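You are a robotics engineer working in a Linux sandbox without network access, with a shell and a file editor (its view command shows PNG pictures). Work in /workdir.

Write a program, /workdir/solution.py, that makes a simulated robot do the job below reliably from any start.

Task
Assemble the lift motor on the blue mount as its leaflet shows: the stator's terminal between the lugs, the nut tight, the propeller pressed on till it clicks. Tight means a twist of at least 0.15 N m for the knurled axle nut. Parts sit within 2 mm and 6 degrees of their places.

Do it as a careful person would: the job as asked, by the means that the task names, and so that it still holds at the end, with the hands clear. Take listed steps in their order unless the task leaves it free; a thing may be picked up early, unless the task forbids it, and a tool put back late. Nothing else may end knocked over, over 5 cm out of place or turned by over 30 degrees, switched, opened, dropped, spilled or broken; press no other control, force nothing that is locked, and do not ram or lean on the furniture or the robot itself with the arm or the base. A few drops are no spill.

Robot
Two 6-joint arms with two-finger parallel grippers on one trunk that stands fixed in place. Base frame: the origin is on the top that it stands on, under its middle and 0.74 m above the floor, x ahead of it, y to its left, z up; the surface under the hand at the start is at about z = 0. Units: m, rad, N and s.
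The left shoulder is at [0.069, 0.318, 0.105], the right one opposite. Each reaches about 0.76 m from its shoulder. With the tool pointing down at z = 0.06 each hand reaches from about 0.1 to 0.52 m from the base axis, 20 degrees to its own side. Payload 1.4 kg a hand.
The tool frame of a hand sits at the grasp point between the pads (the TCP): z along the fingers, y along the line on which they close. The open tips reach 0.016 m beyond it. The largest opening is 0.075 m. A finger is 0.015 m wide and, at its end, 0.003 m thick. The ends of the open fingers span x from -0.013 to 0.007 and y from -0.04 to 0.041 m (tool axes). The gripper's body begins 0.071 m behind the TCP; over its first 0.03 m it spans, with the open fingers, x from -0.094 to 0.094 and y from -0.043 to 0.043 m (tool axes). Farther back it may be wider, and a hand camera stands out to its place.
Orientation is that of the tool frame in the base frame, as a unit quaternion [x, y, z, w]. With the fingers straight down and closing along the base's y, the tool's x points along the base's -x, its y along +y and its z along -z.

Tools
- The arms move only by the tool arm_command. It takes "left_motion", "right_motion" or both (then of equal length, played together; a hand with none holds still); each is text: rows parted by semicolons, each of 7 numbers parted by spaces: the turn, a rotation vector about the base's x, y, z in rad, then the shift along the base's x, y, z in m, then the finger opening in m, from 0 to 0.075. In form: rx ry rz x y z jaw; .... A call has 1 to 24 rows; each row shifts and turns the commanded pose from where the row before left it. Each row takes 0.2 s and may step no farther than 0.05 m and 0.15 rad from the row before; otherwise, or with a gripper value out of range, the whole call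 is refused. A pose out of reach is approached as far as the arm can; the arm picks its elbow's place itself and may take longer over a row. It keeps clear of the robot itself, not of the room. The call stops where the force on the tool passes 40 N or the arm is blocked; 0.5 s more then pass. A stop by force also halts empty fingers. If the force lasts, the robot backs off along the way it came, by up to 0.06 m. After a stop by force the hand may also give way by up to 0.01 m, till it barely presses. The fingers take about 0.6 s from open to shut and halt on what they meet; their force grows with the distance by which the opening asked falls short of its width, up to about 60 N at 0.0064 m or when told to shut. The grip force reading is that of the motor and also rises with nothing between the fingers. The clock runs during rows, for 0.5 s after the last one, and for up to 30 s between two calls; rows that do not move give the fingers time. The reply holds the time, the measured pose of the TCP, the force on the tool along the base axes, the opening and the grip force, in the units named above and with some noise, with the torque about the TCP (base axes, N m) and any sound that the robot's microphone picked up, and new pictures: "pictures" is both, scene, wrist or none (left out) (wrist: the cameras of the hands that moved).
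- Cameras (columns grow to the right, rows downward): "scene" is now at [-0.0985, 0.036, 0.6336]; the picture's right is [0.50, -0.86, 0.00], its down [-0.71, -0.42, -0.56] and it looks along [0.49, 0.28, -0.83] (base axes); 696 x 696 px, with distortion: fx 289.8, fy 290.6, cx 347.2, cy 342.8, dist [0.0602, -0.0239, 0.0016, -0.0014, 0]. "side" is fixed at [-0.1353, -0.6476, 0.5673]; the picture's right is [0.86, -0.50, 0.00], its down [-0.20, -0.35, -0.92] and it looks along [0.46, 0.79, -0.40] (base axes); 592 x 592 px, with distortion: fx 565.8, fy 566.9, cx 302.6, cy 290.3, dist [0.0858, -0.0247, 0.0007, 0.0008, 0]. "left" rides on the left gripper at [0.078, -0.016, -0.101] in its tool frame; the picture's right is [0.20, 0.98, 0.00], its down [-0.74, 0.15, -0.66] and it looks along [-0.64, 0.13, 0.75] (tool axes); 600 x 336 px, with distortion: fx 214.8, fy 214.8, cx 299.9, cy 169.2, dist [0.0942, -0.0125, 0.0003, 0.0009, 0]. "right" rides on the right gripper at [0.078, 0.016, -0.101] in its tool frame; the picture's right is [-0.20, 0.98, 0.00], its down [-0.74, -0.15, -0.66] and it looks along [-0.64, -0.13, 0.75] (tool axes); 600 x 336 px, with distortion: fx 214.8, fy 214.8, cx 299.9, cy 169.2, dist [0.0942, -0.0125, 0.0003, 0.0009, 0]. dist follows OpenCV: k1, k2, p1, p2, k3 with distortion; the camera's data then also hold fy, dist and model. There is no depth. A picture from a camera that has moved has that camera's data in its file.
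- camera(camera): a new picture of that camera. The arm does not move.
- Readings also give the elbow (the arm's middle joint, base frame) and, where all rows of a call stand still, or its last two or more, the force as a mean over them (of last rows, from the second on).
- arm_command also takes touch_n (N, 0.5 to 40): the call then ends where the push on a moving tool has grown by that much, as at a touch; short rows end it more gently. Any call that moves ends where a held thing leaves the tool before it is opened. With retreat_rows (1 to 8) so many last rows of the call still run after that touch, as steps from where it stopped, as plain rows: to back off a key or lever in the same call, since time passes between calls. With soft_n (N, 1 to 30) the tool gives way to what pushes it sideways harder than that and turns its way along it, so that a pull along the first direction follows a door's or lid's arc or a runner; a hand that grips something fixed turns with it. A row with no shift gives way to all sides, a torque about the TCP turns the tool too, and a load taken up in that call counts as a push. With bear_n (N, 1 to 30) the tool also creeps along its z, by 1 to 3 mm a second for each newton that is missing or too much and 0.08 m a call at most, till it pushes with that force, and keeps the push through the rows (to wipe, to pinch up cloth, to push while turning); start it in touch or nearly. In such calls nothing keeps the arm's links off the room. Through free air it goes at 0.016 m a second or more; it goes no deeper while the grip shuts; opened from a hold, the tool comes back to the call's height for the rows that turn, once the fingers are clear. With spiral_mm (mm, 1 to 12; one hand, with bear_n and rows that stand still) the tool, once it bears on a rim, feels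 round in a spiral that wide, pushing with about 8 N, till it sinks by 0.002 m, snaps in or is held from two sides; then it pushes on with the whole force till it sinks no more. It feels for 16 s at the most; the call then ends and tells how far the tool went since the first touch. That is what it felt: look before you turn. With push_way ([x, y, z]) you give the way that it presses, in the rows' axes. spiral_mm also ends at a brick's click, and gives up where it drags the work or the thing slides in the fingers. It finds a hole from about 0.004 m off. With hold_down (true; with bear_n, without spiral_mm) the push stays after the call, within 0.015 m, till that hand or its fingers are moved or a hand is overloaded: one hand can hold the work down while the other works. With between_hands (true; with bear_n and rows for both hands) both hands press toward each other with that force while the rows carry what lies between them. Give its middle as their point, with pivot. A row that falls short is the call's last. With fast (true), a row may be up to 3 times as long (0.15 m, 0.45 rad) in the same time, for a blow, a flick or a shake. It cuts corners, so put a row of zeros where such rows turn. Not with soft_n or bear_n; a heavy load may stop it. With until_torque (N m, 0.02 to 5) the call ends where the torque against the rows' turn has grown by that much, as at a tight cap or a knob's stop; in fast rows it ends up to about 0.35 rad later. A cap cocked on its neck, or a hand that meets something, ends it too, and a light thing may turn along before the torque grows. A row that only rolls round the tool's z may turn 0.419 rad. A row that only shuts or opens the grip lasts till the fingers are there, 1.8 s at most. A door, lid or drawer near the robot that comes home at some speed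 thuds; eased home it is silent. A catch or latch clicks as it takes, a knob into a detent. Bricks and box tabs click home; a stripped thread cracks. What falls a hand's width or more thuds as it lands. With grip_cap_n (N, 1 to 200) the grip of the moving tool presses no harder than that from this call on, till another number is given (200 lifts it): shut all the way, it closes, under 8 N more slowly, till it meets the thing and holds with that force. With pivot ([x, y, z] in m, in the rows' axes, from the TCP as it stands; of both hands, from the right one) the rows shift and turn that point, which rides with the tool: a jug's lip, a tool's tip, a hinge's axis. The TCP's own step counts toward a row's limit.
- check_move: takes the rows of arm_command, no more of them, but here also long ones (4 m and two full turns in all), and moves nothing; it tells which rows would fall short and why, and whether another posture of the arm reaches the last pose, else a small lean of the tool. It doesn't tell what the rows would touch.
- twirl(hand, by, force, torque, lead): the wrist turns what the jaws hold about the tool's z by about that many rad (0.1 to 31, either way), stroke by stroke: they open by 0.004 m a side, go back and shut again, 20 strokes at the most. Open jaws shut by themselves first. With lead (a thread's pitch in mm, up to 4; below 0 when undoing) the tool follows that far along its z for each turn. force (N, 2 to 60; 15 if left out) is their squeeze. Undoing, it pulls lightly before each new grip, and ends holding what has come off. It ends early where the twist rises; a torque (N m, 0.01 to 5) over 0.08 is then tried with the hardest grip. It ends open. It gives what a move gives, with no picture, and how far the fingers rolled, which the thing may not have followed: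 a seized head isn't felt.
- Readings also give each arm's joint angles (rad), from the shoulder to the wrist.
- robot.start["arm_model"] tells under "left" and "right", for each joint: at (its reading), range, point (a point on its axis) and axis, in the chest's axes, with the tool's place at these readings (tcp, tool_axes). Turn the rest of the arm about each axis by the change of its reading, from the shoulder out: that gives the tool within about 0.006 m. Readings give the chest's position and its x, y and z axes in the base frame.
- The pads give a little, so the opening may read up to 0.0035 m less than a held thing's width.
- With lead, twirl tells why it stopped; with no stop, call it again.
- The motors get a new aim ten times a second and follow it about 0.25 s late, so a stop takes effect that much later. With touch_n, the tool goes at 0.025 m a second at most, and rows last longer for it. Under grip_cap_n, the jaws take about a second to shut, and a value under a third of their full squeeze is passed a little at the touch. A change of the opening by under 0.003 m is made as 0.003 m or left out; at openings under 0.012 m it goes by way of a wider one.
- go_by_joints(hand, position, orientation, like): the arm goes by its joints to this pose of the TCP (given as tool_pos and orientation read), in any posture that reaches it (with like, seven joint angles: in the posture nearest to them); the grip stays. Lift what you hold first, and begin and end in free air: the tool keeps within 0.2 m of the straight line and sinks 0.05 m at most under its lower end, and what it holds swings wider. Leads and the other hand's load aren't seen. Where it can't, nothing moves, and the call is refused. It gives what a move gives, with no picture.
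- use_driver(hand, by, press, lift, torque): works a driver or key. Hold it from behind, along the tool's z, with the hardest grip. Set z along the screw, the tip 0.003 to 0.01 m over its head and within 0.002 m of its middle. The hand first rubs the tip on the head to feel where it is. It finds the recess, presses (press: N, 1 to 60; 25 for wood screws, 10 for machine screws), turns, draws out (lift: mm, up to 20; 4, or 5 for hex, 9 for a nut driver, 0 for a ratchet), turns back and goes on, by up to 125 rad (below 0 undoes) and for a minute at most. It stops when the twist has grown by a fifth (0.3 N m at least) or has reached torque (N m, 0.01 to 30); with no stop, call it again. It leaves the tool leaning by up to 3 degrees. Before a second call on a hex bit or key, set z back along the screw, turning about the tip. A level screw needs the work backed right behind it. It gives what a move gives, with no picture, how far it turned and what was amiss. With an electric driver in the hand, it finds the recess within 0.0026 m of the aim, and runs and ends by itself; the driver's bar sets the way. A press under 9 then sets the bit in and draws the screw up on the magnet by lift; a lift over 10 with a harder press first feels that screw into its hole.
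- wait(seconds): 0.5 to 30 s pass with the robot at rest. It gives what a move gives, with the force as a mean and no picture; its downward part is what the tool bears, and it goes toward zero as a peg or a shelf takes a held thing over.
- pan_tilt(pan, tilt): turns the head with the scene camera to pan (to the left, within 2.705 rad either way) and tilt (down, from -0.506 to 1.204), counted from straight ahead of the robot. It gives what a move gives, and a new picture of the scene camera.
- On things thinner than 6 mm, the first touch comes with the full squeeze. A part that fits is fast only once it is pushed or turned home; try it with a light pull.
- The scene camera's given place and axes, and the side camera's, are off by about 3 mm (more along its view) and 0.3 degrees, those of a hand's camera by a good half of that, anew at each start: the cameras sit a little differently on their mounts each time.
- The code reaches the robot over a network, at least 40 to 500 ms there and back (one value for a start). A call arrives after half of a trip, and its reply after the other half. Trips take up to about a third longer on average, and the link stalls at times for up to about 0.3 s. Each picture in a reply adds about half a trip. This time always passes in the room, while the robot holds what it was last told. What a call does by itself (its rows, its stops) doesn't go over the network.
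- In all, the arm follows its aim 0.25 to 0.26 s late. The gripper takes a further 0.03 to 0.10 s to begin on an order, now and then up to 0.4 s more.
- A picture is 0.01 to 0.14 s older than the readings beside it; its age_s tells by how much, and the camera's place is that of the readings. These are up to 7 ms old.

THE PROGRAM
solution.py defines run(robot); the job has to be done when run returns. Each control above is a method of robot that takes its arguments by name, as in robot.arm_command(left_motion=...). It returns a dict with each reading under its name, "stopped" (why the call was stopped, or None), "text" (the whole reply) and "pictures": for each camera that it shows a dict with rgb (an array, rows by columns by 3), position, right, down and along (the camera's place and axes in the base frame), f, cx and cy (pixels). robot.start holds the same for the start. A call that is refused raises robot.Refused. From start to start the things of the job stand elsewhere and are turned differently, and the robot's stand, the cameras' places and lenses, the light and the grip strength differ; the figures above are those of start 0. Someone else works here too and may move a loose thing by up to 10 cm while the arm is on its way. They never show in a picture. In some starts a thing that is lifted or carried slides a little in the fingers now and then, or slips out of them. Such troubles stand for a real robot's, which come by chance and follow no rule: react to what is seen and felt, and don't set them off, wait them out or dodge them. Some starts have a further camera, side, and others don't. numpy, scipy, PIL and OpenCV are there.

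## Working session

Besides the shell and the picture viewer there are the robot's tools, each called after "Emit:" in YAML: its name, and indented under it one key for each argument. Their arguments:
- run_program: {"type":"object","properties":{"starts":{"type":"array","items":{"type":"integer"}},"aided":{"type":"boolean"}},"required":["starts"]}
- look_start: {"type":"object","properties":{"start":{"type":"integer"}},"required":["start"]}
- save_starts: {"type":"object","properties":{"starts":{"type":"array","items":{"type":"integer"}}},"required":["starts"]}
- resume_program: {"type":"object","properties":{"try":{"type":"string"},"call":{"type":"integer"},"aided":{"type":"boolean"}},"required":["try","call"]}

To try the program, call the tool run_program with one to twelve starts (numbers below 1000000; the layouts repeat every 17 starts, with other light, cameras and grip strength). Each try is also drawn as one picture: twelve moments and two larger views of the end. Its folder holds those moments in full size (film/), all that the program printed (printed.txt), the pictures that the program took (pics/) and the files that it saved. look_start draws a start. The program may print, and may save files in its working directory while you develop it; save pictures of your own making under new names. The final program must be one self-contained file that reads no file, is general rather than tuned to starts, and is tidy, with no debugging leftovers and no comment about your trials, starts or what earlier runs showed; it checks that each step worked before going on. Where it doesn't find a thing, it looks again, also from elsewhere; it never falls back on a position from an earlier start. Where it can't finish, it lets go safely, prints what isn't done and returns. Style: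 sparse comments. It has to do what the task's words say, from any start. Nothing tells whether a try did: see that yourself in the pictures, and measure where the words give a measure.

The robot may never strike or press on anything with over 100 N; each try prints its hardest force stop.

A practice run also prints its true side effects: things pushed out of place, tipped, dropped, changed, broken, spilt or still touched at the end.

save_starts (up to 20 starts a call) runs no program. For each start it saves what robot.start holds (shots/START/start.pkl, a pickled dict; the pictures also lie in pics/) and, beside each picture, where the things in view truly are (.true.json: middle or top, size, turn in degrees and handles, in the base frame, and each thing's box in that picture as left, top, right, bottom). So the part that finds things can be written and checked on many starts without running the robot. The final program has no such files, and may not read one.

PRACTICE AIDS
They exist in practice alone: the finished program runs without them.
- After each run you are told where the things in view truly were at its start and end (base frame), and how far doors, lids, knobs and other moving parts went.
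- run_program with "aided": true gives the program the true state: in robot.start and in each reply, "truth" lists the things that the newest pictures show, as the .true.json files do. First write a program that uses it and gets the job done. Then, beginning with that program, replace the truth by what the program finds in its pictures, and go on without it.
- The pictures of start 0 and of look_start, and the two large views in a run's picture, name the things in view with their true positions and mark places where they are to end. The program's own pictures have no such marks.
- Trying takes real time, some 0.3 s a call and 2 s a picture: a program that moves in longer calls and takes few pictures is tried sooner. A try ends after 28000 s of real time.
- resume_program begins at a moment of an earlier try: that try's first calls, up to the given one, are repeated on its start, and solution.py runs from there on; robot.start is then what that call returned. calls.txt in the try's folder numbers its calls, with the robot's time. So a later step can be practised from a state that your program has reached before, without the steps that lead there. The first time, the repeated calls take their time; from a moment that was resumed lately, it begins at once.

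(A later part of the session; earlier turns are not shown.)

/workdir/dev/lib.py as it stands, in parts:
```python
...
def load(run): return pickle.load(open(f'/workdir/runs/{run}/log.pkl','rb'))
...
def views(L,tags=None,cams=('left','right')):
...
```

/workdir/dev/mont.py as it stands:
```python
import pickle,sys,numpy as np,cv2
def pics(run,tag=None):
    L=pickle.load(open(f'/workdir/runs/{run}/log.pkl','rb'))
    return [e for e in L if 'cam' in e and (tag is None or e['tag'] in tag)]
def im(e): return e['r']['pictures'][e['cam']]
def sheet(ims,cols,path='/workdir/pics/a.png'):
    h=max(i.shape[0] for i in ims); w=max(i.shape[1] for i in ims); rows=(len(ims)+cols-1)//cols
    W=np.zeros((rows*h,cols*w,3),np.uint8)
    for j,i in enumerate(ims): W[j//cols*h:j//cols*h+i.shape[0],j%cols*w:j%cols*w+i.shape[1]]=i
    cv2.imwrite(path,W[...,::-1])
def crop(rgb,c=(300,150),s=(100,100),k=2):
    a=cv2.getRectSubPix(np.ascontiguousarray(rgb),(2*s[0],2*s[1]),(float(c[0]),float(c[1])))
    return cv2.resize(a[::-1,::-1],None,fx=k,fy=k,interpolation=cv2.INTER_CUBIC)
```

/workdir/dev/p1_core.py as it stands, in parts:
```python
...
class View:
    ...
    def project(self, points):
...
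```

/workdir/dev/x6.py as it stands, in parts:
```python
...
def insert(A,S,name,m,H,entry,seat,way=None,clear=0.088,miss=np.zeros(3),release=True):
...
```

```bash
cd /workdir; awk '$1>=145 && $1<255' runs/050_start200/notes.txt | cut -c1-150 | grep -v "held\|stroke\| miss\| twist\| enter\|torque grew" | head -64
```

```text
147 measure 0.858 [347.1 -216.0 26.8] [1.1 1.6] [481.5 876.4 -2.0] T(354 -213 z8-30 t0 y151.0)
149 measure 0.764 [347.5 -216.8 26.1] [1.3 3.0] [475.3 879.8 -3.2] T(354 -213 z8-30 t0 y151.0)
150 grip 0.049
153 MISHAP it slipped out of the fingers
153 == stator 1
157 new 0.535 [320.0 -268.0 22.0]
163 lies 0.539 [311.4 -269.4 4.0] 0.000 0.000 T(310 -281 z0-22 t180 y144.0)
165 inspect 1 0.802 [312.4 -270.6 14.7] [-129.0 -991.6 0.9] T(310 -281 z0-22 t180 y144.0)
165 plan right 1.242 0.030 1.325 -0.871
168 measure 0.708 [310.8 -269.6 17.1] [-0.2 0.7] [-543.0 -839.7 0.4] T(310 -281 z0-22 t180 y144.0)
170 measure 0.632 [310.8 -269.3 17.3] [-0.3 0.6] [-536.7 -843.8 0.4] T(310 -281 z0-22 t180 y144.0)
171 grip 0.049
176  foot 111 [-0.1 0.5 85.7] [8.8 10.4] T(308 1 z85-108 t179 y87.0)
177  foot 111 [0.5 0.3 85.8] [3.3 11.7] T(308 1 z85-108 t179 y87.0)
179  foot 103 [1.2 -2.9 39.8] [3.1 -1.3] T(310 -5 z39-63 t179 y107.0)
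181  foot 95 [-1.6 1.8 39.6] [3.8 4.2] T(307 2 z39-63 t179 y88.0)
183  foot 94 [-0.3 1.1 39.4] [-3.1 5.0] T(308 2 z39-62 t179 y88.0)
185  foot 96 [0.7 0.5 39.3] [-9.8 6.7] T(309 1 z39-62 t179 y88.0)
187  foot 91 [0.6 -0.2 30.4] [-2.9 20.6] T(309 1 z30-54 t178 y88.0)
191 axle 0.660 [-0.0 -0.1 51.5] [-999.8 18.6 -0.9] T(309 0 z30-52 t180 y88.0)
191 axle 0.623 [-0.0 -0.1 51.8] [-999.8 21.3 -0.9] T(309 0 z30-52 t180 y88.0)
191 axle 0.066 [0.0 0.0 74.6] [-956.6 291.3 0.4] T(309 0 z30-52 t180 y88.0)
191 == bell 0
194 inspect 0.899 1.000 [101.1 -144.5 19.9] None T(101 -148 z0-28 t0 y122.0)
194 plan right 0.311 0.030 0.800 0.000
197 measure 0.938 [101.5 -144.4 21.1] [-4.1 -15.1] None T(101 -148 z0-28 t0 y122.0)
199 measure 0.948 [102.1 -144.8 22.5] [-1.0 -3.6] None T(101 -148 z0-28 t0 y122.0)
200 grip 0.057
205  foot 103 [-2.4 -0.1 85.6] [7.1 -0.9] T(314 -1 z87-116 t0 y51.0)
206  foot 104 [-2.5 0.0 85.5] [11.1 -2.9] T(314 0 z87-116 t0 y51.0)
208  foot 99 [-0.2 -0.2 64.0] [6.6 2.3] T(316 -1 z65-94 t0 y51.0)
210  foot 100 [0.9 1.2 63.7] [0.3 -4.8] T(317 1 z65-94 t1 y51.0)
212  foot 98 [0.4 0.3 64.0] [5.4 0.9] T(317 0 z65-94 t1 y51.0)
215  foot 97 [-0.1 -0.1 51.0] [24.0 23.3] T(316 0 z52-82 t1 y51.0)
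216  lower [-0.7 1.1 50.3] [3.9 3.2 7.3]
217  lower [0.6 1.4 48.4] [1.2 1.9 12.7]
218  lower [2.2 3.9 44.3] [0.3 1.7 11.3]
222 axle 0.250 [0.0 0.0 70.9] None T(319 0 z38-83 t12 y49.0)
222 axle 0.217 [0.0 -0.0 72.8] None T(319 0 z38-83 t12 y49.0)
222 axle 0.056 [-0.0 -0.0 79.2] None T(319 0 z38-83 t12 y49.0)
224 axle 0.234 [0.0 -0.0 70.9] None T(319 0 z38-83 t12 y49.0)
224 axle 0.217 [-0.0 -0.0 72.8] None T(319 0 z38-83 t12 y49.0)
224 axle 0.067 [-0.0 -0.1 76.8] None T(319 0 z38-83 t12 y49.0)
226 axle 0.217 [0.1 0.0 71.9] None T(319 0 z38-83 t12 y49.0)
226 axle 0.264 [-0.0 0.0 72.6] None T(319 0 z38-83 t12 y49.0)
226 axle 0.165 [-0.0 -0.0 74.5] None T(319 0 z38-83 t12 y49.0)
228 axle 0.135 [0.0 -0.0 70.0] None T(319 0 z38-83 t12 y49.0)
228 axle 0.188 [-0.0 -0.0 71.4] None T(319 0 z38-83 t12 y49.0)
228 axle 0.143 [0.0 0.0 83.4] None T(319 0 z38-83 t12 y49.0)
231 inspect 0.524 0.574 [337.7 -35.6 22.9] None T(319 0 z38-83 t12 y49.0)
251 MISHAP it isn't in sight
251 == bell 1
254 axle 0.229 [0.0 0.0 70.9] None T(319 0 z38-83 t12 y49.0)
254 axle 0.219 [-0.0 -0.0 71.5] None T(319 0 z38-83 t12 y49.0)
254 axle 0.088 [0.0 0.1 79.9] None T(319 0 z38-83 t12 y49.0)
```

```bash
cd /workdir; awk '$1>=138' runs/050_start199/notes.txt | cut -c1-130 | grep -v "held\|stroke\| miss\| twist\| enter\|torque grew\| new \| down " | head -90
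```

```text
141 MISHAP it slipped out of the fingers
141 == stator 1
151 lies 0.478 [340.7 -40.7 16.0] 155.484 -109.891 T(332 -39 z-2-37 t20 y-111.0)
152 overturn right 14.512 [339.9 -42.9 21.6] 0.480 0.220 [270.1 -105.9 19.1] 1.320 0.660
155 again 0.431 [0.5 -0.6 -0.3]
157 reach [-0.2 -1.2 23.5] T(332 -39 z-2-37 t19 y-111.0) [340.7 -40.7 16.0]
159 grip 0.000
159 MISHAP the fingers didn't close on it
159 == stator 2
170 lies 0.515 [354.1 -36.0 12.0] 160.858 -123.809 T(345 -37 z-2-34 t14 y-100.0)
171 overturn right 16.584 [352.5 -38.4 17.4] 0.250 0.330 [283.9 -112.0 19.1] 1.310 0.660
173 again 0.472 [1.7 -0.2 1.0]
175 reach [-1.5 -2.6 25.7] T(345 -37 z-2-34 t14 y-100.0) [354.1 -36.0 12.0]
177 grip 0.000
177 MISHAP the fingers didn't close on it
177 == stator 3
188 lies 0.512 [354.0 -36.0 12.0] 160.858 -123.809 T(345 -37 z-2-34 t14 y-100.0)
189 overturn right 15.185 [351.8 -39.3 16.6] 0.250 0.550 [272.1 -106.0 19.1] 1.310 0.660
191 again 0.381 [1.4 -0.5 0.8]
193 reach [10.9 9.6 21.1] T(345 -37 z-2-34 t14 y-100.0) [354.0 -36.0 12.0]
195 grip 0.000
195 MISHAP the fingers didn't close on it
195 == stator 4
206 lies 0.511 [434.0 -69.1 22.0] 58.770 -15.760 T(345 -37 z-2-34 t14 y-100.0)
207 overturn right 6.985 [433.0 -68.9 28.0] -0.830 0.000 [283.1 -107.2 19.1] 1.620 0.660
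210 again 0.520 [1.0 -1.9 1.0]
212 reach [-3.4 -1.4 -5.8] T(345 -37 z-2-34 t14 y-100.0) [434.0 -69.1 22.0]
214 grip 0.056
219 carried 0.000 T(345 -37 z-2-34 t14 y-100.0)
219 MISHAP it slipped out of the fingers
219 == stator 5
231 lies 0.507 [449.4 -54.0 16.0] 59.588 0.000 T(345 -37 z-2-34 t14 y-100.0)
232 overturn right 7.072 [447.8 -54.0 21.9] -0.570 0.110 [287.0 -107.3 19.1] 1.610 0.660
235 again 0.548 [-0.6 2.2 -0.7]
237 reach [-0.1 0.2 -1.5] T(345 -37 z-2-34 t14 y-100.0) [449.4 -54.0 16.0]
239 grip 0.056
244 carried 0.000 T(345 -37 z-2-34 t14 y-100.0)
244 MISHAP it slipped out of the fingers
244 == stator 6
256 lies 0.508 [430.1 -64.0 12.0] 107.521 -120.858 T(345 -37 z-2-34 t14 y-100.0)
257 overturn right 14.671 [428.1 -67.4 16.6] 0.470 0.550 [278.9 -102.8 20.9] 1.590 -0.440
260 again 0.497 [-0.7 -0.2 -1.0]
262 reach [1.9 -0.6 2.8] T(345 -37 z-2-34 t14 y-100.0) [430.1 -64.0 12.0]
264 grip 0.053
269 carried 0.053 T(345 -37 z-2-34 t14 y-100.0)
280 lies 0.530 [264.3 -113.2 16.0] 108.862 -128.571 T(345 -37 z-2-34 t14 y-100.0)
281 overturn right 11.289 [265.3 -111.9 21.9] 0.160 -0.440 [405.8 -210.1 19.1] -1.310 0.660
284 again 0.517 [-2.6 0.9 -0.4]
286 reach [-0.3 -0.2 4.5] T(345 -37 z-2-34 t13 y-100.0) [264.3 -113.2 16.0]
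288 grip 0.057
293 carried 0.057 T(345 -37 z-2-34 t14 y-100.0)
304 lies 0.495 [391.9 -184.1 16.0] 90.000 74.897 T(345 -37 z-2-34 t14 y-100.0)
310 lies 0.526 [401.2 -176.2 24.0] 45.133 -10.509 T(345 -37 z-2-34 t14 y-100.0)
311 overturn right 4.958 [400.3 -176.1 30.0] -0.530 0.000 [274.2 -101.6 19.1] -1.310 0.660
314 again 0.550 [-0.1 1.6 -0.4]
316 reach [0.9 1.3 1.4] T(345 -37 z-2-34 t14 y-100.0) [401.2 -176.2 24.0]
318 grip 0.056
323 carried 0.000 T(345 -37 z-2-34 t14 y-100.0)
323 MISHAP it slipped out of the fingers
323 == stator 7
334 lies 0.537 [292.6 -109.3 30.0] 43.937 -16.795 T(345 -37 z-2-34 t14 y-100.0)
335 overturn right 5.388 [294.2 -109.8 35.9] -0.980 -0.440 [409.3 -216.6 20.0] -1.610 0.440
338 again 0.431 [-2.7 2.8 -0.6]
340 reach [0.4 -1.6 -0.6] T(345 -37 z-2-34 t14 y-100.0) [292.6 -109.3 30.0]
342 grip 0.057
347 carried 0.057 T(345 -37 z-2-34 t14 y-100.0)
358 lies 0.504 [419.6 -235.3 2.0] 90.000 125.103 
359 overturn right 16.692 [417.0 -231.7 6.1] -1.150 0.660 [275.3 -102.5 20.9] 1.290 -0.440
362 again 0.351 [-6.7 -5.1 2.3]
364 reach [-1.0 2.6 6.9]  [419.6 -235.3 2.0]
366 grip 0.057
372 carried 0.056 T(345 -37 z-2-34 t14 y-100.0)
383 lies 0.528 [289.1 -117.0 4.0] 90.000 167.448 T(345 -37 z-2-34 t13 y-100.0)
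384 overturn right 20.640 [285.2 -116.1 8.6] -0.900 0.550 [204.6 -99.1 20.9] 1.590 -0.440
388 again 0.373 [-0.2 -11.5 5.5]
390 reach [-2.8 0.9 9.0] T(345 -37 z-2-34 t13 y-100.0) [289.1 -117.0 4.0]
392 grip 0.057
397 carried 0.057 T(345 -37 z-2-34 t13 y-100.0)
409 lies 0.550 [231.2 -115.6 28.0] 43.937 -16.795 T(345 -37 z-2-34 t13 y-100.0)
415 lies 0.524 [226.6 -100.9 4.0] 90.000 152.552 T(345 -37 z-2-34 t13 y-100.0)
416 overturn right 16.192 [222.7 -98.9 8.1] -1.370 0.660 [265.9 -221.7 21.1] 1.600 -0.220
420 again 0.323 [0.0 0.0 0.0]
422 reach [-4.4 -1.0 15.4] T(345 -37 z-2-34 t13 y-100.0) [226.6 -100.9 4.0]
424 grip 0.057
429 carried 0.057 T(346 -37 z-2-34 t13 y-100.0)
440 lies 0.515 [277.0 -229.8 26.0] 44.792 27.355 T(346 -37 z-2-34 t13 y-100.0)
441 overturn right 9.075 [278.5 -229.1 31.9] 0.160 -0.440 [233.9 -93.0 20.6] -1.310 0.220
444 again 0.394 [-9.4 -3.7 -1.1]
446 reach [-1.7 -1.3 -1.7] T(346 -37 z-2-34 t13 y-100.0) [277.0 -229.8 26.0]
448 grip 0.057
```

```bash
cd /workdir/dev; cat > /tmp/a1.py <<'E'
import sys; sys.path.insert(0,'/workdir/dev')
from lib import *
ims=[]
L=load('050_start199'); arms,V=views(L[:210])
for v in V:
    if v.i in (147,149,151,155,157,166,170,175,202,206):
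        ims.append(crop(v.rgb,v.project(np.array([0.35,-0.04,0.015])),(75,60),2))
L=load('050_start200'); arms,V=views(L[:210])
for v in V:
    if v.i in (145,159,161,163,168):
        ims.append(crop(v.rgb,v.project(np.array([0.311,-0.27,0.015] if v.i>150 else [0.347,-0.216,0.02])),(75,60),2))
sheet(ims,5) 
E
python /tmp/a1.py
```

```text
(no output)
```

View /workdir/pics/a.png

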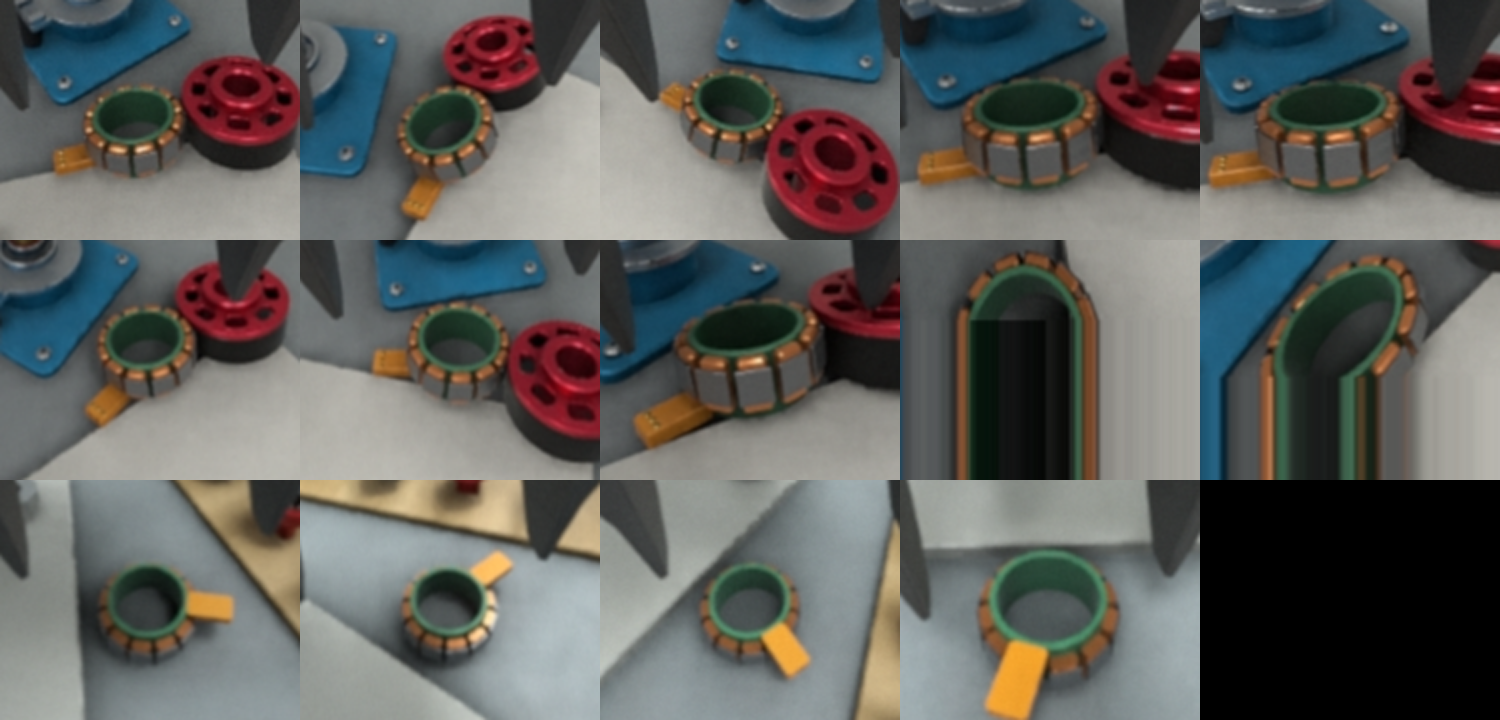

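```bash
cd /workdir/dev && wc -l p*.py && cat p6b_fall.py p7_plan.py
```

```text
  176 p1_core.py
  221 p2_arm.py
  150 p3_vis.py
   29 p4_cal.py
  178 p5_part.py
  103 p6_spot.py
  133 p6b_fall.py
  174 p7_plan.py
  767 p8_job.py
   13 plot.py
 1944 total


SHINE, STEEL, BLACK, HOLLOW = [(level,) * 3 for level in (1.3, 0.75, 0.28, 0.1)]
SEAL, BRASS, BORE, GLINT = (0.8, 0.35, 0.35), (0.8, 0.63, 0.27), (0.45, 0.35, 0.12), (1.6, 1.35, 0.65)
RED, COPPER, GREEN = (0.75, 0.12, 0.2), (0.8, 0.5, 0.3), (0.35, 0.5, 0.35)
# Each part from top to bottom as coloured pieces, each the hull of circles given by radius and depth in mm.
BODIES = {
    "bearing": [(BLACK, 4, 0), (STEEL, 5.8, 0), (SEAL, 9.3, 0), (STEEL, 11, 0, 11, 7), (SEAL, 9.3, 7), (STEEL, 5.8, 7),
                (BLACK, 4, 7)],
    "spacer": [(BORE, 4.2, 0), (BRASS, 6.9, 0, 6.9, 10), (BORE, 4.2, 10)],
    "stator": [(BLACK, 17, 0), (GREEN, 20, 0), (COPPER, 25, 2, 25, 20), (GREEN, 20, 22), (BLACK, 17, 22)],
    "bell": [(STEEL, 9, 0), (RED, 14, 0, 29, 5, 29, 9), (BLACK, 29, 9, 29, 28), (RED, 24, 23)],
    "nut": [(BLACK, 3.9, 0), (SHINE, 12.6, 0), (STEEL, 12.6, 0, 12.6, 12), (SHINE, 12.6, 12),
            (STEEL, 6.3, 12, 6.3, 19), (BLACK, 3.9, 19)],
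    "propeller": [(BLACK, 1, 0, 10, 4, 15, 9, 18, 16, 18.7, 22, 18.7, 40), (HOLLOW, 15.5, 40)],
}


AXES = [flat(angle) * np.sin(tilt) + UP * np.cos(tilt)
        for tilt, count in ((0, 1), (0.45, 8), (0.91, 14), (np.pi / 2, 18), (1.9, 14), (2.7, 8), (np.pi, 1))
        for angle in np.arange(count) * 2 * np.pi / count]


def bench_colours(view, known):
    """The bench from above. What this view doesn't show stays as it was known."""
    uv = view.project(np.dstack([BENCH, np.full(BENCH.shape[:2], 0.012)]))
    colours = cv2.remap(tint(view, "any"), uv.astype(np.float32), None, cv2.INTER_LINEAR)
    return np.where(view.shows(uv)[..., None], colours, known)


def relief(colours, radius):
    """How much a thing of this radius stands out from its surroundings. NaN where the bench is unseen."""
    seen = np.isfinite(colours).astype(np.float32)
    inner, outer = (blur(np.nan_to_num(colours), sigma) / (blur(seen, sigma) + 1e-3)
                    for sigma in np.array([0.33, 1.5]) * radius / CELL)
    return norm(inner - outer + 0 * colours, axis=-1)


def free_room(colours):
    """How far each place is from anything but bare bench."""
    return cv2.distanceTransform(np.uint8(relief(colours, 0.012) < 0.06), cv2.DIST_L2, 5) * CELL


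def spot_neighbours(colours):
    """The wooden boards that carry other people's parts, as upright cylinders."""
    r, g, b = np.moveaxis(np.nan_to_num(colours), 2, 0)
    wood = np.uint8((r - g > 0.04) & (g - b > 0.08) & (r - g < 1.5 * (g - b)))
    _, labels, sizes, _ = cv2.connectedComponentsWithStats(cv2.dilate(wood, np.ones((3, 3))))
    for label in np.flatnonzero(sizes[1:, cv2.CC_STAT_AREA] * CELL ** 2 > 0.004) + 1:
        cv2.fillConvexPoly(wood, cv2.convexHull(cv2.findNonZero(np.uint8(labels == label))), 2)
    inside = cv2.erode(wood, np.ones((17, 17)))[::10, ::10] == 2
    return [[x, y, 0.02, 0.07] for x, y in BENCH[::10, ::10][inside]]


def novelty(before, now, shape):
    """How clearly something of the part's size has turned up at each place."""
    new = np.nan_to_num(np.fmin(relief(now - before, shape.radius), relief(now, shape.radius)))
    return blur(new, shape.radius / CELL / 3)


def spot_changes(new, near):
    """The likeliest places for a part that fell near a point."""
    score = new / (1 + (norm(BENCH - near[:2], axis=-1) / 0.15) ** 2)
    return [Place(np.r_[BENCH[i, j], 0.022]) for _, i, j in peaks(score, 0.05, 12)]


def traits(rgb):
    """Edges, whichever side is the brighter, and colours."""
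    dx, dy = (cv2.Sobel(np.log(rgb + 0.15), -1, *order, scale=0.125) for order in ((1, 0), (0, 1)))
    strength = (dx * dx + dy * dy).mean(2) + 0.01
    r, g, b = np.moveaxis(rgb, 2, 0)
    level = (r + g + b) / 3
    return {"square": blur((dx * dx - dy * dy).mean(2) / strength, 1),
            "oblique": blur((2 * dx * dy).mean(2) / strength, 1),
            "red": 1.5 * (r - g) / (level + 0.2), "yellow": 1.5 * (g - b) / (level + 0.2),
            "dark": np.maximum(0.7 - 1.3 * level, 0)}


def paint(view, shape, middle, axis, half):
    """A small picture of the part, centred on its middle."""
    picture = np.ones((2 * half + 1, 2 * half + 1, 3), np.float32)
    ring = flat(np.linspace(0, 6.1, 24)) @ np.linalg.svd(axis[None])[2][[1, 2, 0]]
    top, corner = middle + axis * shape.height / 2, view.project(middle) - half
    for colour, *circles in BODIES[shape.name][::-1 if (view.t - middle) @ axis > 0 else 1]:
        radii, depths = np.reshape(circles, (-1, 2, 1, 1)).swapaxes(0, 1) / 1000
        uv = view.project(top + ring * radii - axis * depths).reshape(-1, 2) - corner
        cv2.fillConvexPoly(picture, cv2.convexHull((uv * 16).astype(np.int32)), colour, shift=4)
    sight = (view.t - middle) / norm(view.t - middle)
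    if shape in (NUT, SPACER):
        # Glints run along the side.
        ways = ring[::2][ring[::2] @ sight > 0.1] if shape is NUT else [ring[(ring @ (sight + UP / 2)).argmax()]]
        for way in ways:
            ends = top + way * (shape.radius - 0.001) - np.outer([0.001, min(0.011, shape.height - 0.001)], axis)
            ends = (view.project(ends) - corner).round().astype(int).tolist()
            cv2.line(picture, *ends, SHINE if shape is NUT else GLINT)
    return picture


def match_pose(views, shape, middle, axes, reach):
    """The likeliest pose near a place, as (score, middle, axis)."""
    steps = np.linspace(-reach, reach, 29)
    grid = middle + np.stack(np.meshgrid(steps, steps, np.linspace(-0.008, 0.008, 9)), -1).reshape(-1, 3)
    # A part is likelier to stand or lie than to lean.
    scores = np.outer([-0.02 * np.sqrt(abs(axis[2]) * norm(axis[:2]) * 2) for axis in axes], np.ones(len(grid)))
    for view in views:
        scale = 1.2 * view.K[0, 0] / max((middle - view.t) @ view.R[:, 2], 0.1)
        half = int(scale * np.hypot(shape.radius, shape.height / 2)) + 5
        wide, centre = half + int(scale * (reach + 0.008)), view.project(middle)
        seen = traits(blur(cv2.getRectSubPix(tint(view, "rgb"), (2 * wide + 1,) * 2, tuple(centre)), 0.8))
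        uv = view.project(grid) - centre + wide
        for score, axis in zip(scores, axes):
            picture = paint(view, shape, middle, axis, half)
            window = cv2.dilate(np.uint8(picture[..., 1] != 1), np.ones((7, 7)))
            fit = match(seen, traits(blur(picture, 1.0)), window)
            score += sample(0.7 * cv2.dilate(fit, np.ones((3, 3))) + 0.3 * fit, uv) / len(views)
    i, j = np.unravel_index(scores.argmax(), scores.shape)
    return scores[i, j], grid[j], axes[i]


def how_it_lies(views, shape, middle):
    """The pose of a part that may have tipped over, as (score, middle, axis, the line of its blades)."""
    if shape is PROPELLER:
        # It can only roll round its blades.
        seen = [pair for view in views for pair in spot(view, shape, norm(BENCH - middle[:2], axis=-1) < 0.05)]
        if not seen:
            return 0, middle, UP, None
        way = max(seen, key=lambda pair: pair[0])[1].way
        axes = [rot(way * angle) @ UP for angle in np.radians(np.arange(0, 360, 10))]
        return *match_pose(views, shape, middle, axes, 0.028), way
    _, middle, axis = match_pose(views, shape, middle, AXES, 0.028)
    sides, turns = np.linalg.svd(axis[None])[2][1:], np.linspace(-0.26, 0.26, 5)
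    axes = AXES[:1] + [rot([a, b] @ sides) @ axis for a in turns for b in turns]
    return *match_pose(views, shape, middle, axes, 0.01), None


class Step:
    """How a part is fitted. Heights are those of its foot above the bench.

    score, share, likeness: how well it has to match when sought, when seen close up, and after a fall.
    depth: how far below its top the fingertips go.
    entry: where it meets what guides it. release: where it is let go. seat: where it ends.
    """

    def __init__(self, shape, score, share, likeness, depth, entry, release, seat):
        self.shape, self.score, self.share, self.likeness = shape, score, share, likeness
        self.depth, self.entry, self.release, self.seat = depth, entry, release, seat
        self.top = seat + shape.height
        self.opening = min(2 * shape.radius + 0.024, OPEN)

    def grasp(self, place, R):
        """The TCP for holding the part with the tool's axes R."""
        depth = self.depth
        if place.top[2] - self.shape.height < 0.013:
            depth = min(depth, self.shape.height - 0.0017)
        return place.top - place.axis * (depth - 0.004) - R @ [0.001, 0, 0.012]


STEPS = [
    Step(BEARING, 0.82, 0.55, 0.45, 0.008, Mount.TIP, 0.047, 0.035),
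    Step(SPACER, 0.78, 0.55, 0.62, 0.008, Mount.TIP, 0.047, 0.042),
    Step(BEARING, 0.82, 0.55, 0.45, 0.008, Mount.TIP, 0.054, 0.052),
    Step(STATOR, 0.60, 0.40, 0.47, 0.013, 0.0365, 0.030, 0.030),
    Step(BELL, 0.82, 0.55, 0.60, 0.017, 0.058, 0.036, 0.0365),
    Step(NUT, 0.58, 0.35, 0.38, 0.009, Mount.TIP, 0.0668, 0.060),
    Step(PROPELLER, 0.72, 0.35, 0.58, 0.034, 0.079, 0.061, 0.059),
]
REVERSIBLE = (BEARING, SPACER, STATOR)
PITCHES = (0.03, 0.15, 0.25, 0.35, 0.47)
ROLLS = np.linspace(-1.8, 1.8, 19)


def footprint(shape, place):
    """A part as upright cylinders: x, y, radius, height."""
    cylinders = [[*place.top[:2], shape.radius, place.top[2] + 0.004]]
    if shape is PROPELLER:
        for along in np.arange(-0.125, 0.13, 0.025):
            cylinders.append([*(place.top + place.way * along)[:2], 0.016, place.top[2] - 0.02])
    return cylinders


class Planner:
    """Chooses how the hand is turned, so that it reaches and stays clear of things."""

    def __init__(self, arm, mount, done, obstacles, chance):
        self.arm, self.mount, self.chance = arm, mount, chance
        self.obstacles = np.array([[*arm.base[:2], 0.06, 0.3], [0, 0, 0.045, 0.7]] + obstacles)
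        x, y, _ = mount.centre
        self.motor = np.array([[x, y, 0.004, Mount.TIP], [x, y, Mount.FLANGE_R, 0.033],
                               [*(mount.centre - flat(mount.yaw) * 0.034)[:2], 0.012, 0.037]]
                              + [[*screw[:2], 0.005, screw[2]] for screw in mount.screws()]
                              + [[x, y, step.shape.radius, step.top] for step in done])

    def cost(self, p, R, gap, rise):
        roll = wrap(heading_of(R) - self.arm.outward(p))
        if abs(roll) > 1.9:
            return np.inf
        margin = flat(self.arm.outward(p)) * 0.006
        q = self.arm.solve(p + margin + UP * rise, R)
        if q is None or self.arm.solve(p - margin, R, q) is None:
            return np.inf
        hand = hand_points(gap)
        points = p + hand @ R.T
        if points[hand[:, 2] < -0.03, 2].min() < 0.01:
            return np.inf
        on_motor = norm((p - self.mount.centre)[:2]) < 0.012
        cylinders = self.obstacles if on_motor else np.r_[self.obstacles, self.motor]
        beside = norm(points[:, None, :2] - cylinders[:, :2], axis=2) - cylinders[:, 2]
        room = np.maximum(beside, points[:, 2:] - cylinders[:, 3]).min(0)
        # The leaflet stands behind the work and leans away from it.
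        wrist = self.arm.chain.links(q)[3][3:] + [0.05, 0, 0]
        overhang = max((np.r_[points, wrist] @ [1, 0, -0.5]).max() - self.mount.centre[0] - 0.11, 0)
        return 3 * (np.maximum(1 - room / 0.012, 0) ** 2).sum() + 30 * overhang + 0.3 * roll ** 2 + self.chance()

    def vantage(self, point, height, rolls):
        """A pose from which the camera looks down at a point."""
        options = []
        for pitch in PITCHES + (0.6,):
            for heading in self.arm.outward(point) + rolls:
                p, R = np.r_[point[:2], height] - flat(heading) * 0.03, attitude(heading, pitch)
                p[0] = min(p[0], self.mount.centre[0] + 0.1)
                options.append((2 * pitch + self.cost(p, R, OPEN, 0), p, R))
        cost, p, R = min(options, key=lambda option: option[0])
        return (p, R) if cost < np.inf else None

    def transfer(self, step, found):
        """The tool's axes for taking the part and its heading over the axle, or None."""
        seated = Place(self.mount.centre + UP * (step.entry + step.shape.height))

        @functools.cache
        def take(heading, pitch):
            R = tilted(found.axis) @ attitude(heading, pitch)
            return self.cost(step.grasp(found, R), R, step.opening, step.depth + 0.012)

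        @functools.cache
        def put(heading, pitch):
            R = attitude(heading, pitch)
            return self.cost(step.grasp(seated, R), R, step.opening, 0.012)

        lugs = self.mount.yaw + np.pi
        if step.shape is STATOR:
            pairs = [(bearing_of(found.way) + turn, lugs + turn) for turn in np.arange(12) * np.pi / 6]
        elif step.shape is PROPELLER:
            pairs = [(bearing_of(found.way) + turn + one, lugs + turn + other)
                     for turn in (-0.5, 0.5) for one in (0, np.pi) for other in (0, np.pi)]
        else:
            pairs = [(self.arm.outward(found.top) + one, self.arm.outward(seated.top) + other)
                     for one in ROLLS for other in ROLLS]
        cost, pitch, first, second = min((4 * pitch + take(first, pitch) + put(second, pitch), pitch, first, second)
                                         for pitch in PITCHES for first, second in pairs)
        note("plan", self.arm.side, cost, pitch, wrap(first - self.arm.outward(found.top)), wrap(second - self.arm.outward(seated.top)))
        return (tilted(found.axis) @ attitude(first, pitch), second) if cost < np.inf else None

    def free_spots(self, room):
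        """Bare places near the mount, where the hand has play."""
        off = np.abs(norm(BENCH - self.arm.base[:2], axis=-1) - 0.29)
        x, y = np.moveaxis(BENCH - self.mount.centre[:2], 2, 0)
        usable = (off < 0.07) & (BENCH[..., 0] > 0.16) & (norm(BENCH, axis=-1) > 0.2) & (x < 0.09) & (abs(y) < 0.3)
        score, spots = (np.minimum(room, 0.08) + 0.01 - 0.1 * off) * usable, []
        for _ in range(6):
            spots.append(np.r_[BENCH.reshape(-1, 2)[score.argmax()], 0])
            score *= norm(BENCH - spots[-1][:2], axis=-1) > 0.04
        return spots

    def overturn(self, step, middle, axis, way, room):
        """Poses for taking a tipped part across its level diameter, and for setting it down more upright."""
        shape, outward, inverted = step.shape, self.arm.outward, axis[2] < -0.8
        headings = bearing_of(axis) + np.array([0, np.pi])
        if inverted:
            headings = outward(middle) + ROLLS[::2] if way is None else bearing_of(way) + np.array([1.57, -1.57])

        def option(point, heading, pitch):
            R = attitude(heading, pitch)
            p = point - R @ [-0.001, 0, 0.006]
            return self.cost(p, R, step.opening, 0.025), pitch, p, R

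        def crowding(points, margin):
            gaps = sample(room, (points[:, 1::-1] - BENCH[0, 0, ::-1]) / CELL)
            return np.maximum(1 - gaps / margin, 0).max()

        def leaning(angle):
            """Let go at a middling lean, the top-heavy nut tumbles right over."""
            angle = abs(wrap(angle, np.pi if shape in REVERSIBLE else 2 * np.pi))
            return 6 * max(angle, 0.1) + 4 * (shape is NUT and 0.35 < angle < 0.8)

        takes, puts, pitches = [], [], np.linspace(-0.88, 0.88, 17)
        for heading in headings[np.abs(wrap(headings - outward(middle))) < 1.7]:
            for pitch in pitches:
                lean = wrap(np.arctan2(-axis @ flat(heading), axis[2]) - pitch)
                # The spinner is held on that side of the blades from which the fingers come.
                along = {NUT: 0.003, PROPELLER: 0.005 if abs(lean) < 1.7 else -0.019}.get(shape, 0)
                cost, _, *pose = option(middle + axis * along, heading, pitch)
                takes.append((cost + 6 * (shape is PROPELLER and 1.45 < abs(lean) < 2.4), lean, pose))
        height = shape.radius if inverted else max(shape.height / 2 + 0.004, 0.011)
        for spot in self.free_spots(room):
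            for heading in outward(spot) + np.array([-1.6, -1.3, 1.3, 1.6]):
                span = np.outer(np.linspace(-0.14, 0.14, 15), flat(heading + np.pi / 2)) * (shape is PROPELLER)
                crowd = 8 * crowding(spot[None], shape.radius + 0.035) + 5 * crowding(spot + span, 0.025)
                options = [option(spot + UP * height, heading, pitch) for pitch in pitches[::2]]
                # It may take a second turn, for which the hand has to lean both ways there.
                crowd += min(options[1][0] + options[-2][0], 10) * (0.5 if axis[2] < 0.5 else 0)
                for cost, pitch, p, R in options:
                    puts.append((cost + crowd + crowding(p + HAND @ R.T, 0.02), pitch, (p, R)))
        plans = [(first + second + leaning(lean + pitch), take, put)
                 for first, lean, take in takes for second, pitch, put in puts]
        cost, take, put = min(plans, key=lambda plan: plan[0], default=(np.inf, None, None))
        note("overturn", self.arm.side, cost, *[(p, round(wrap(heading_of(R) - outward(p)), 2), round(np.arcsin(R[:, 2] @ flat(heading_of(R))), 2))[i] for p, R in ((take, put) if take else ()) for i in range(3)])
        return (take, put) if cost < np.inf else None
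```

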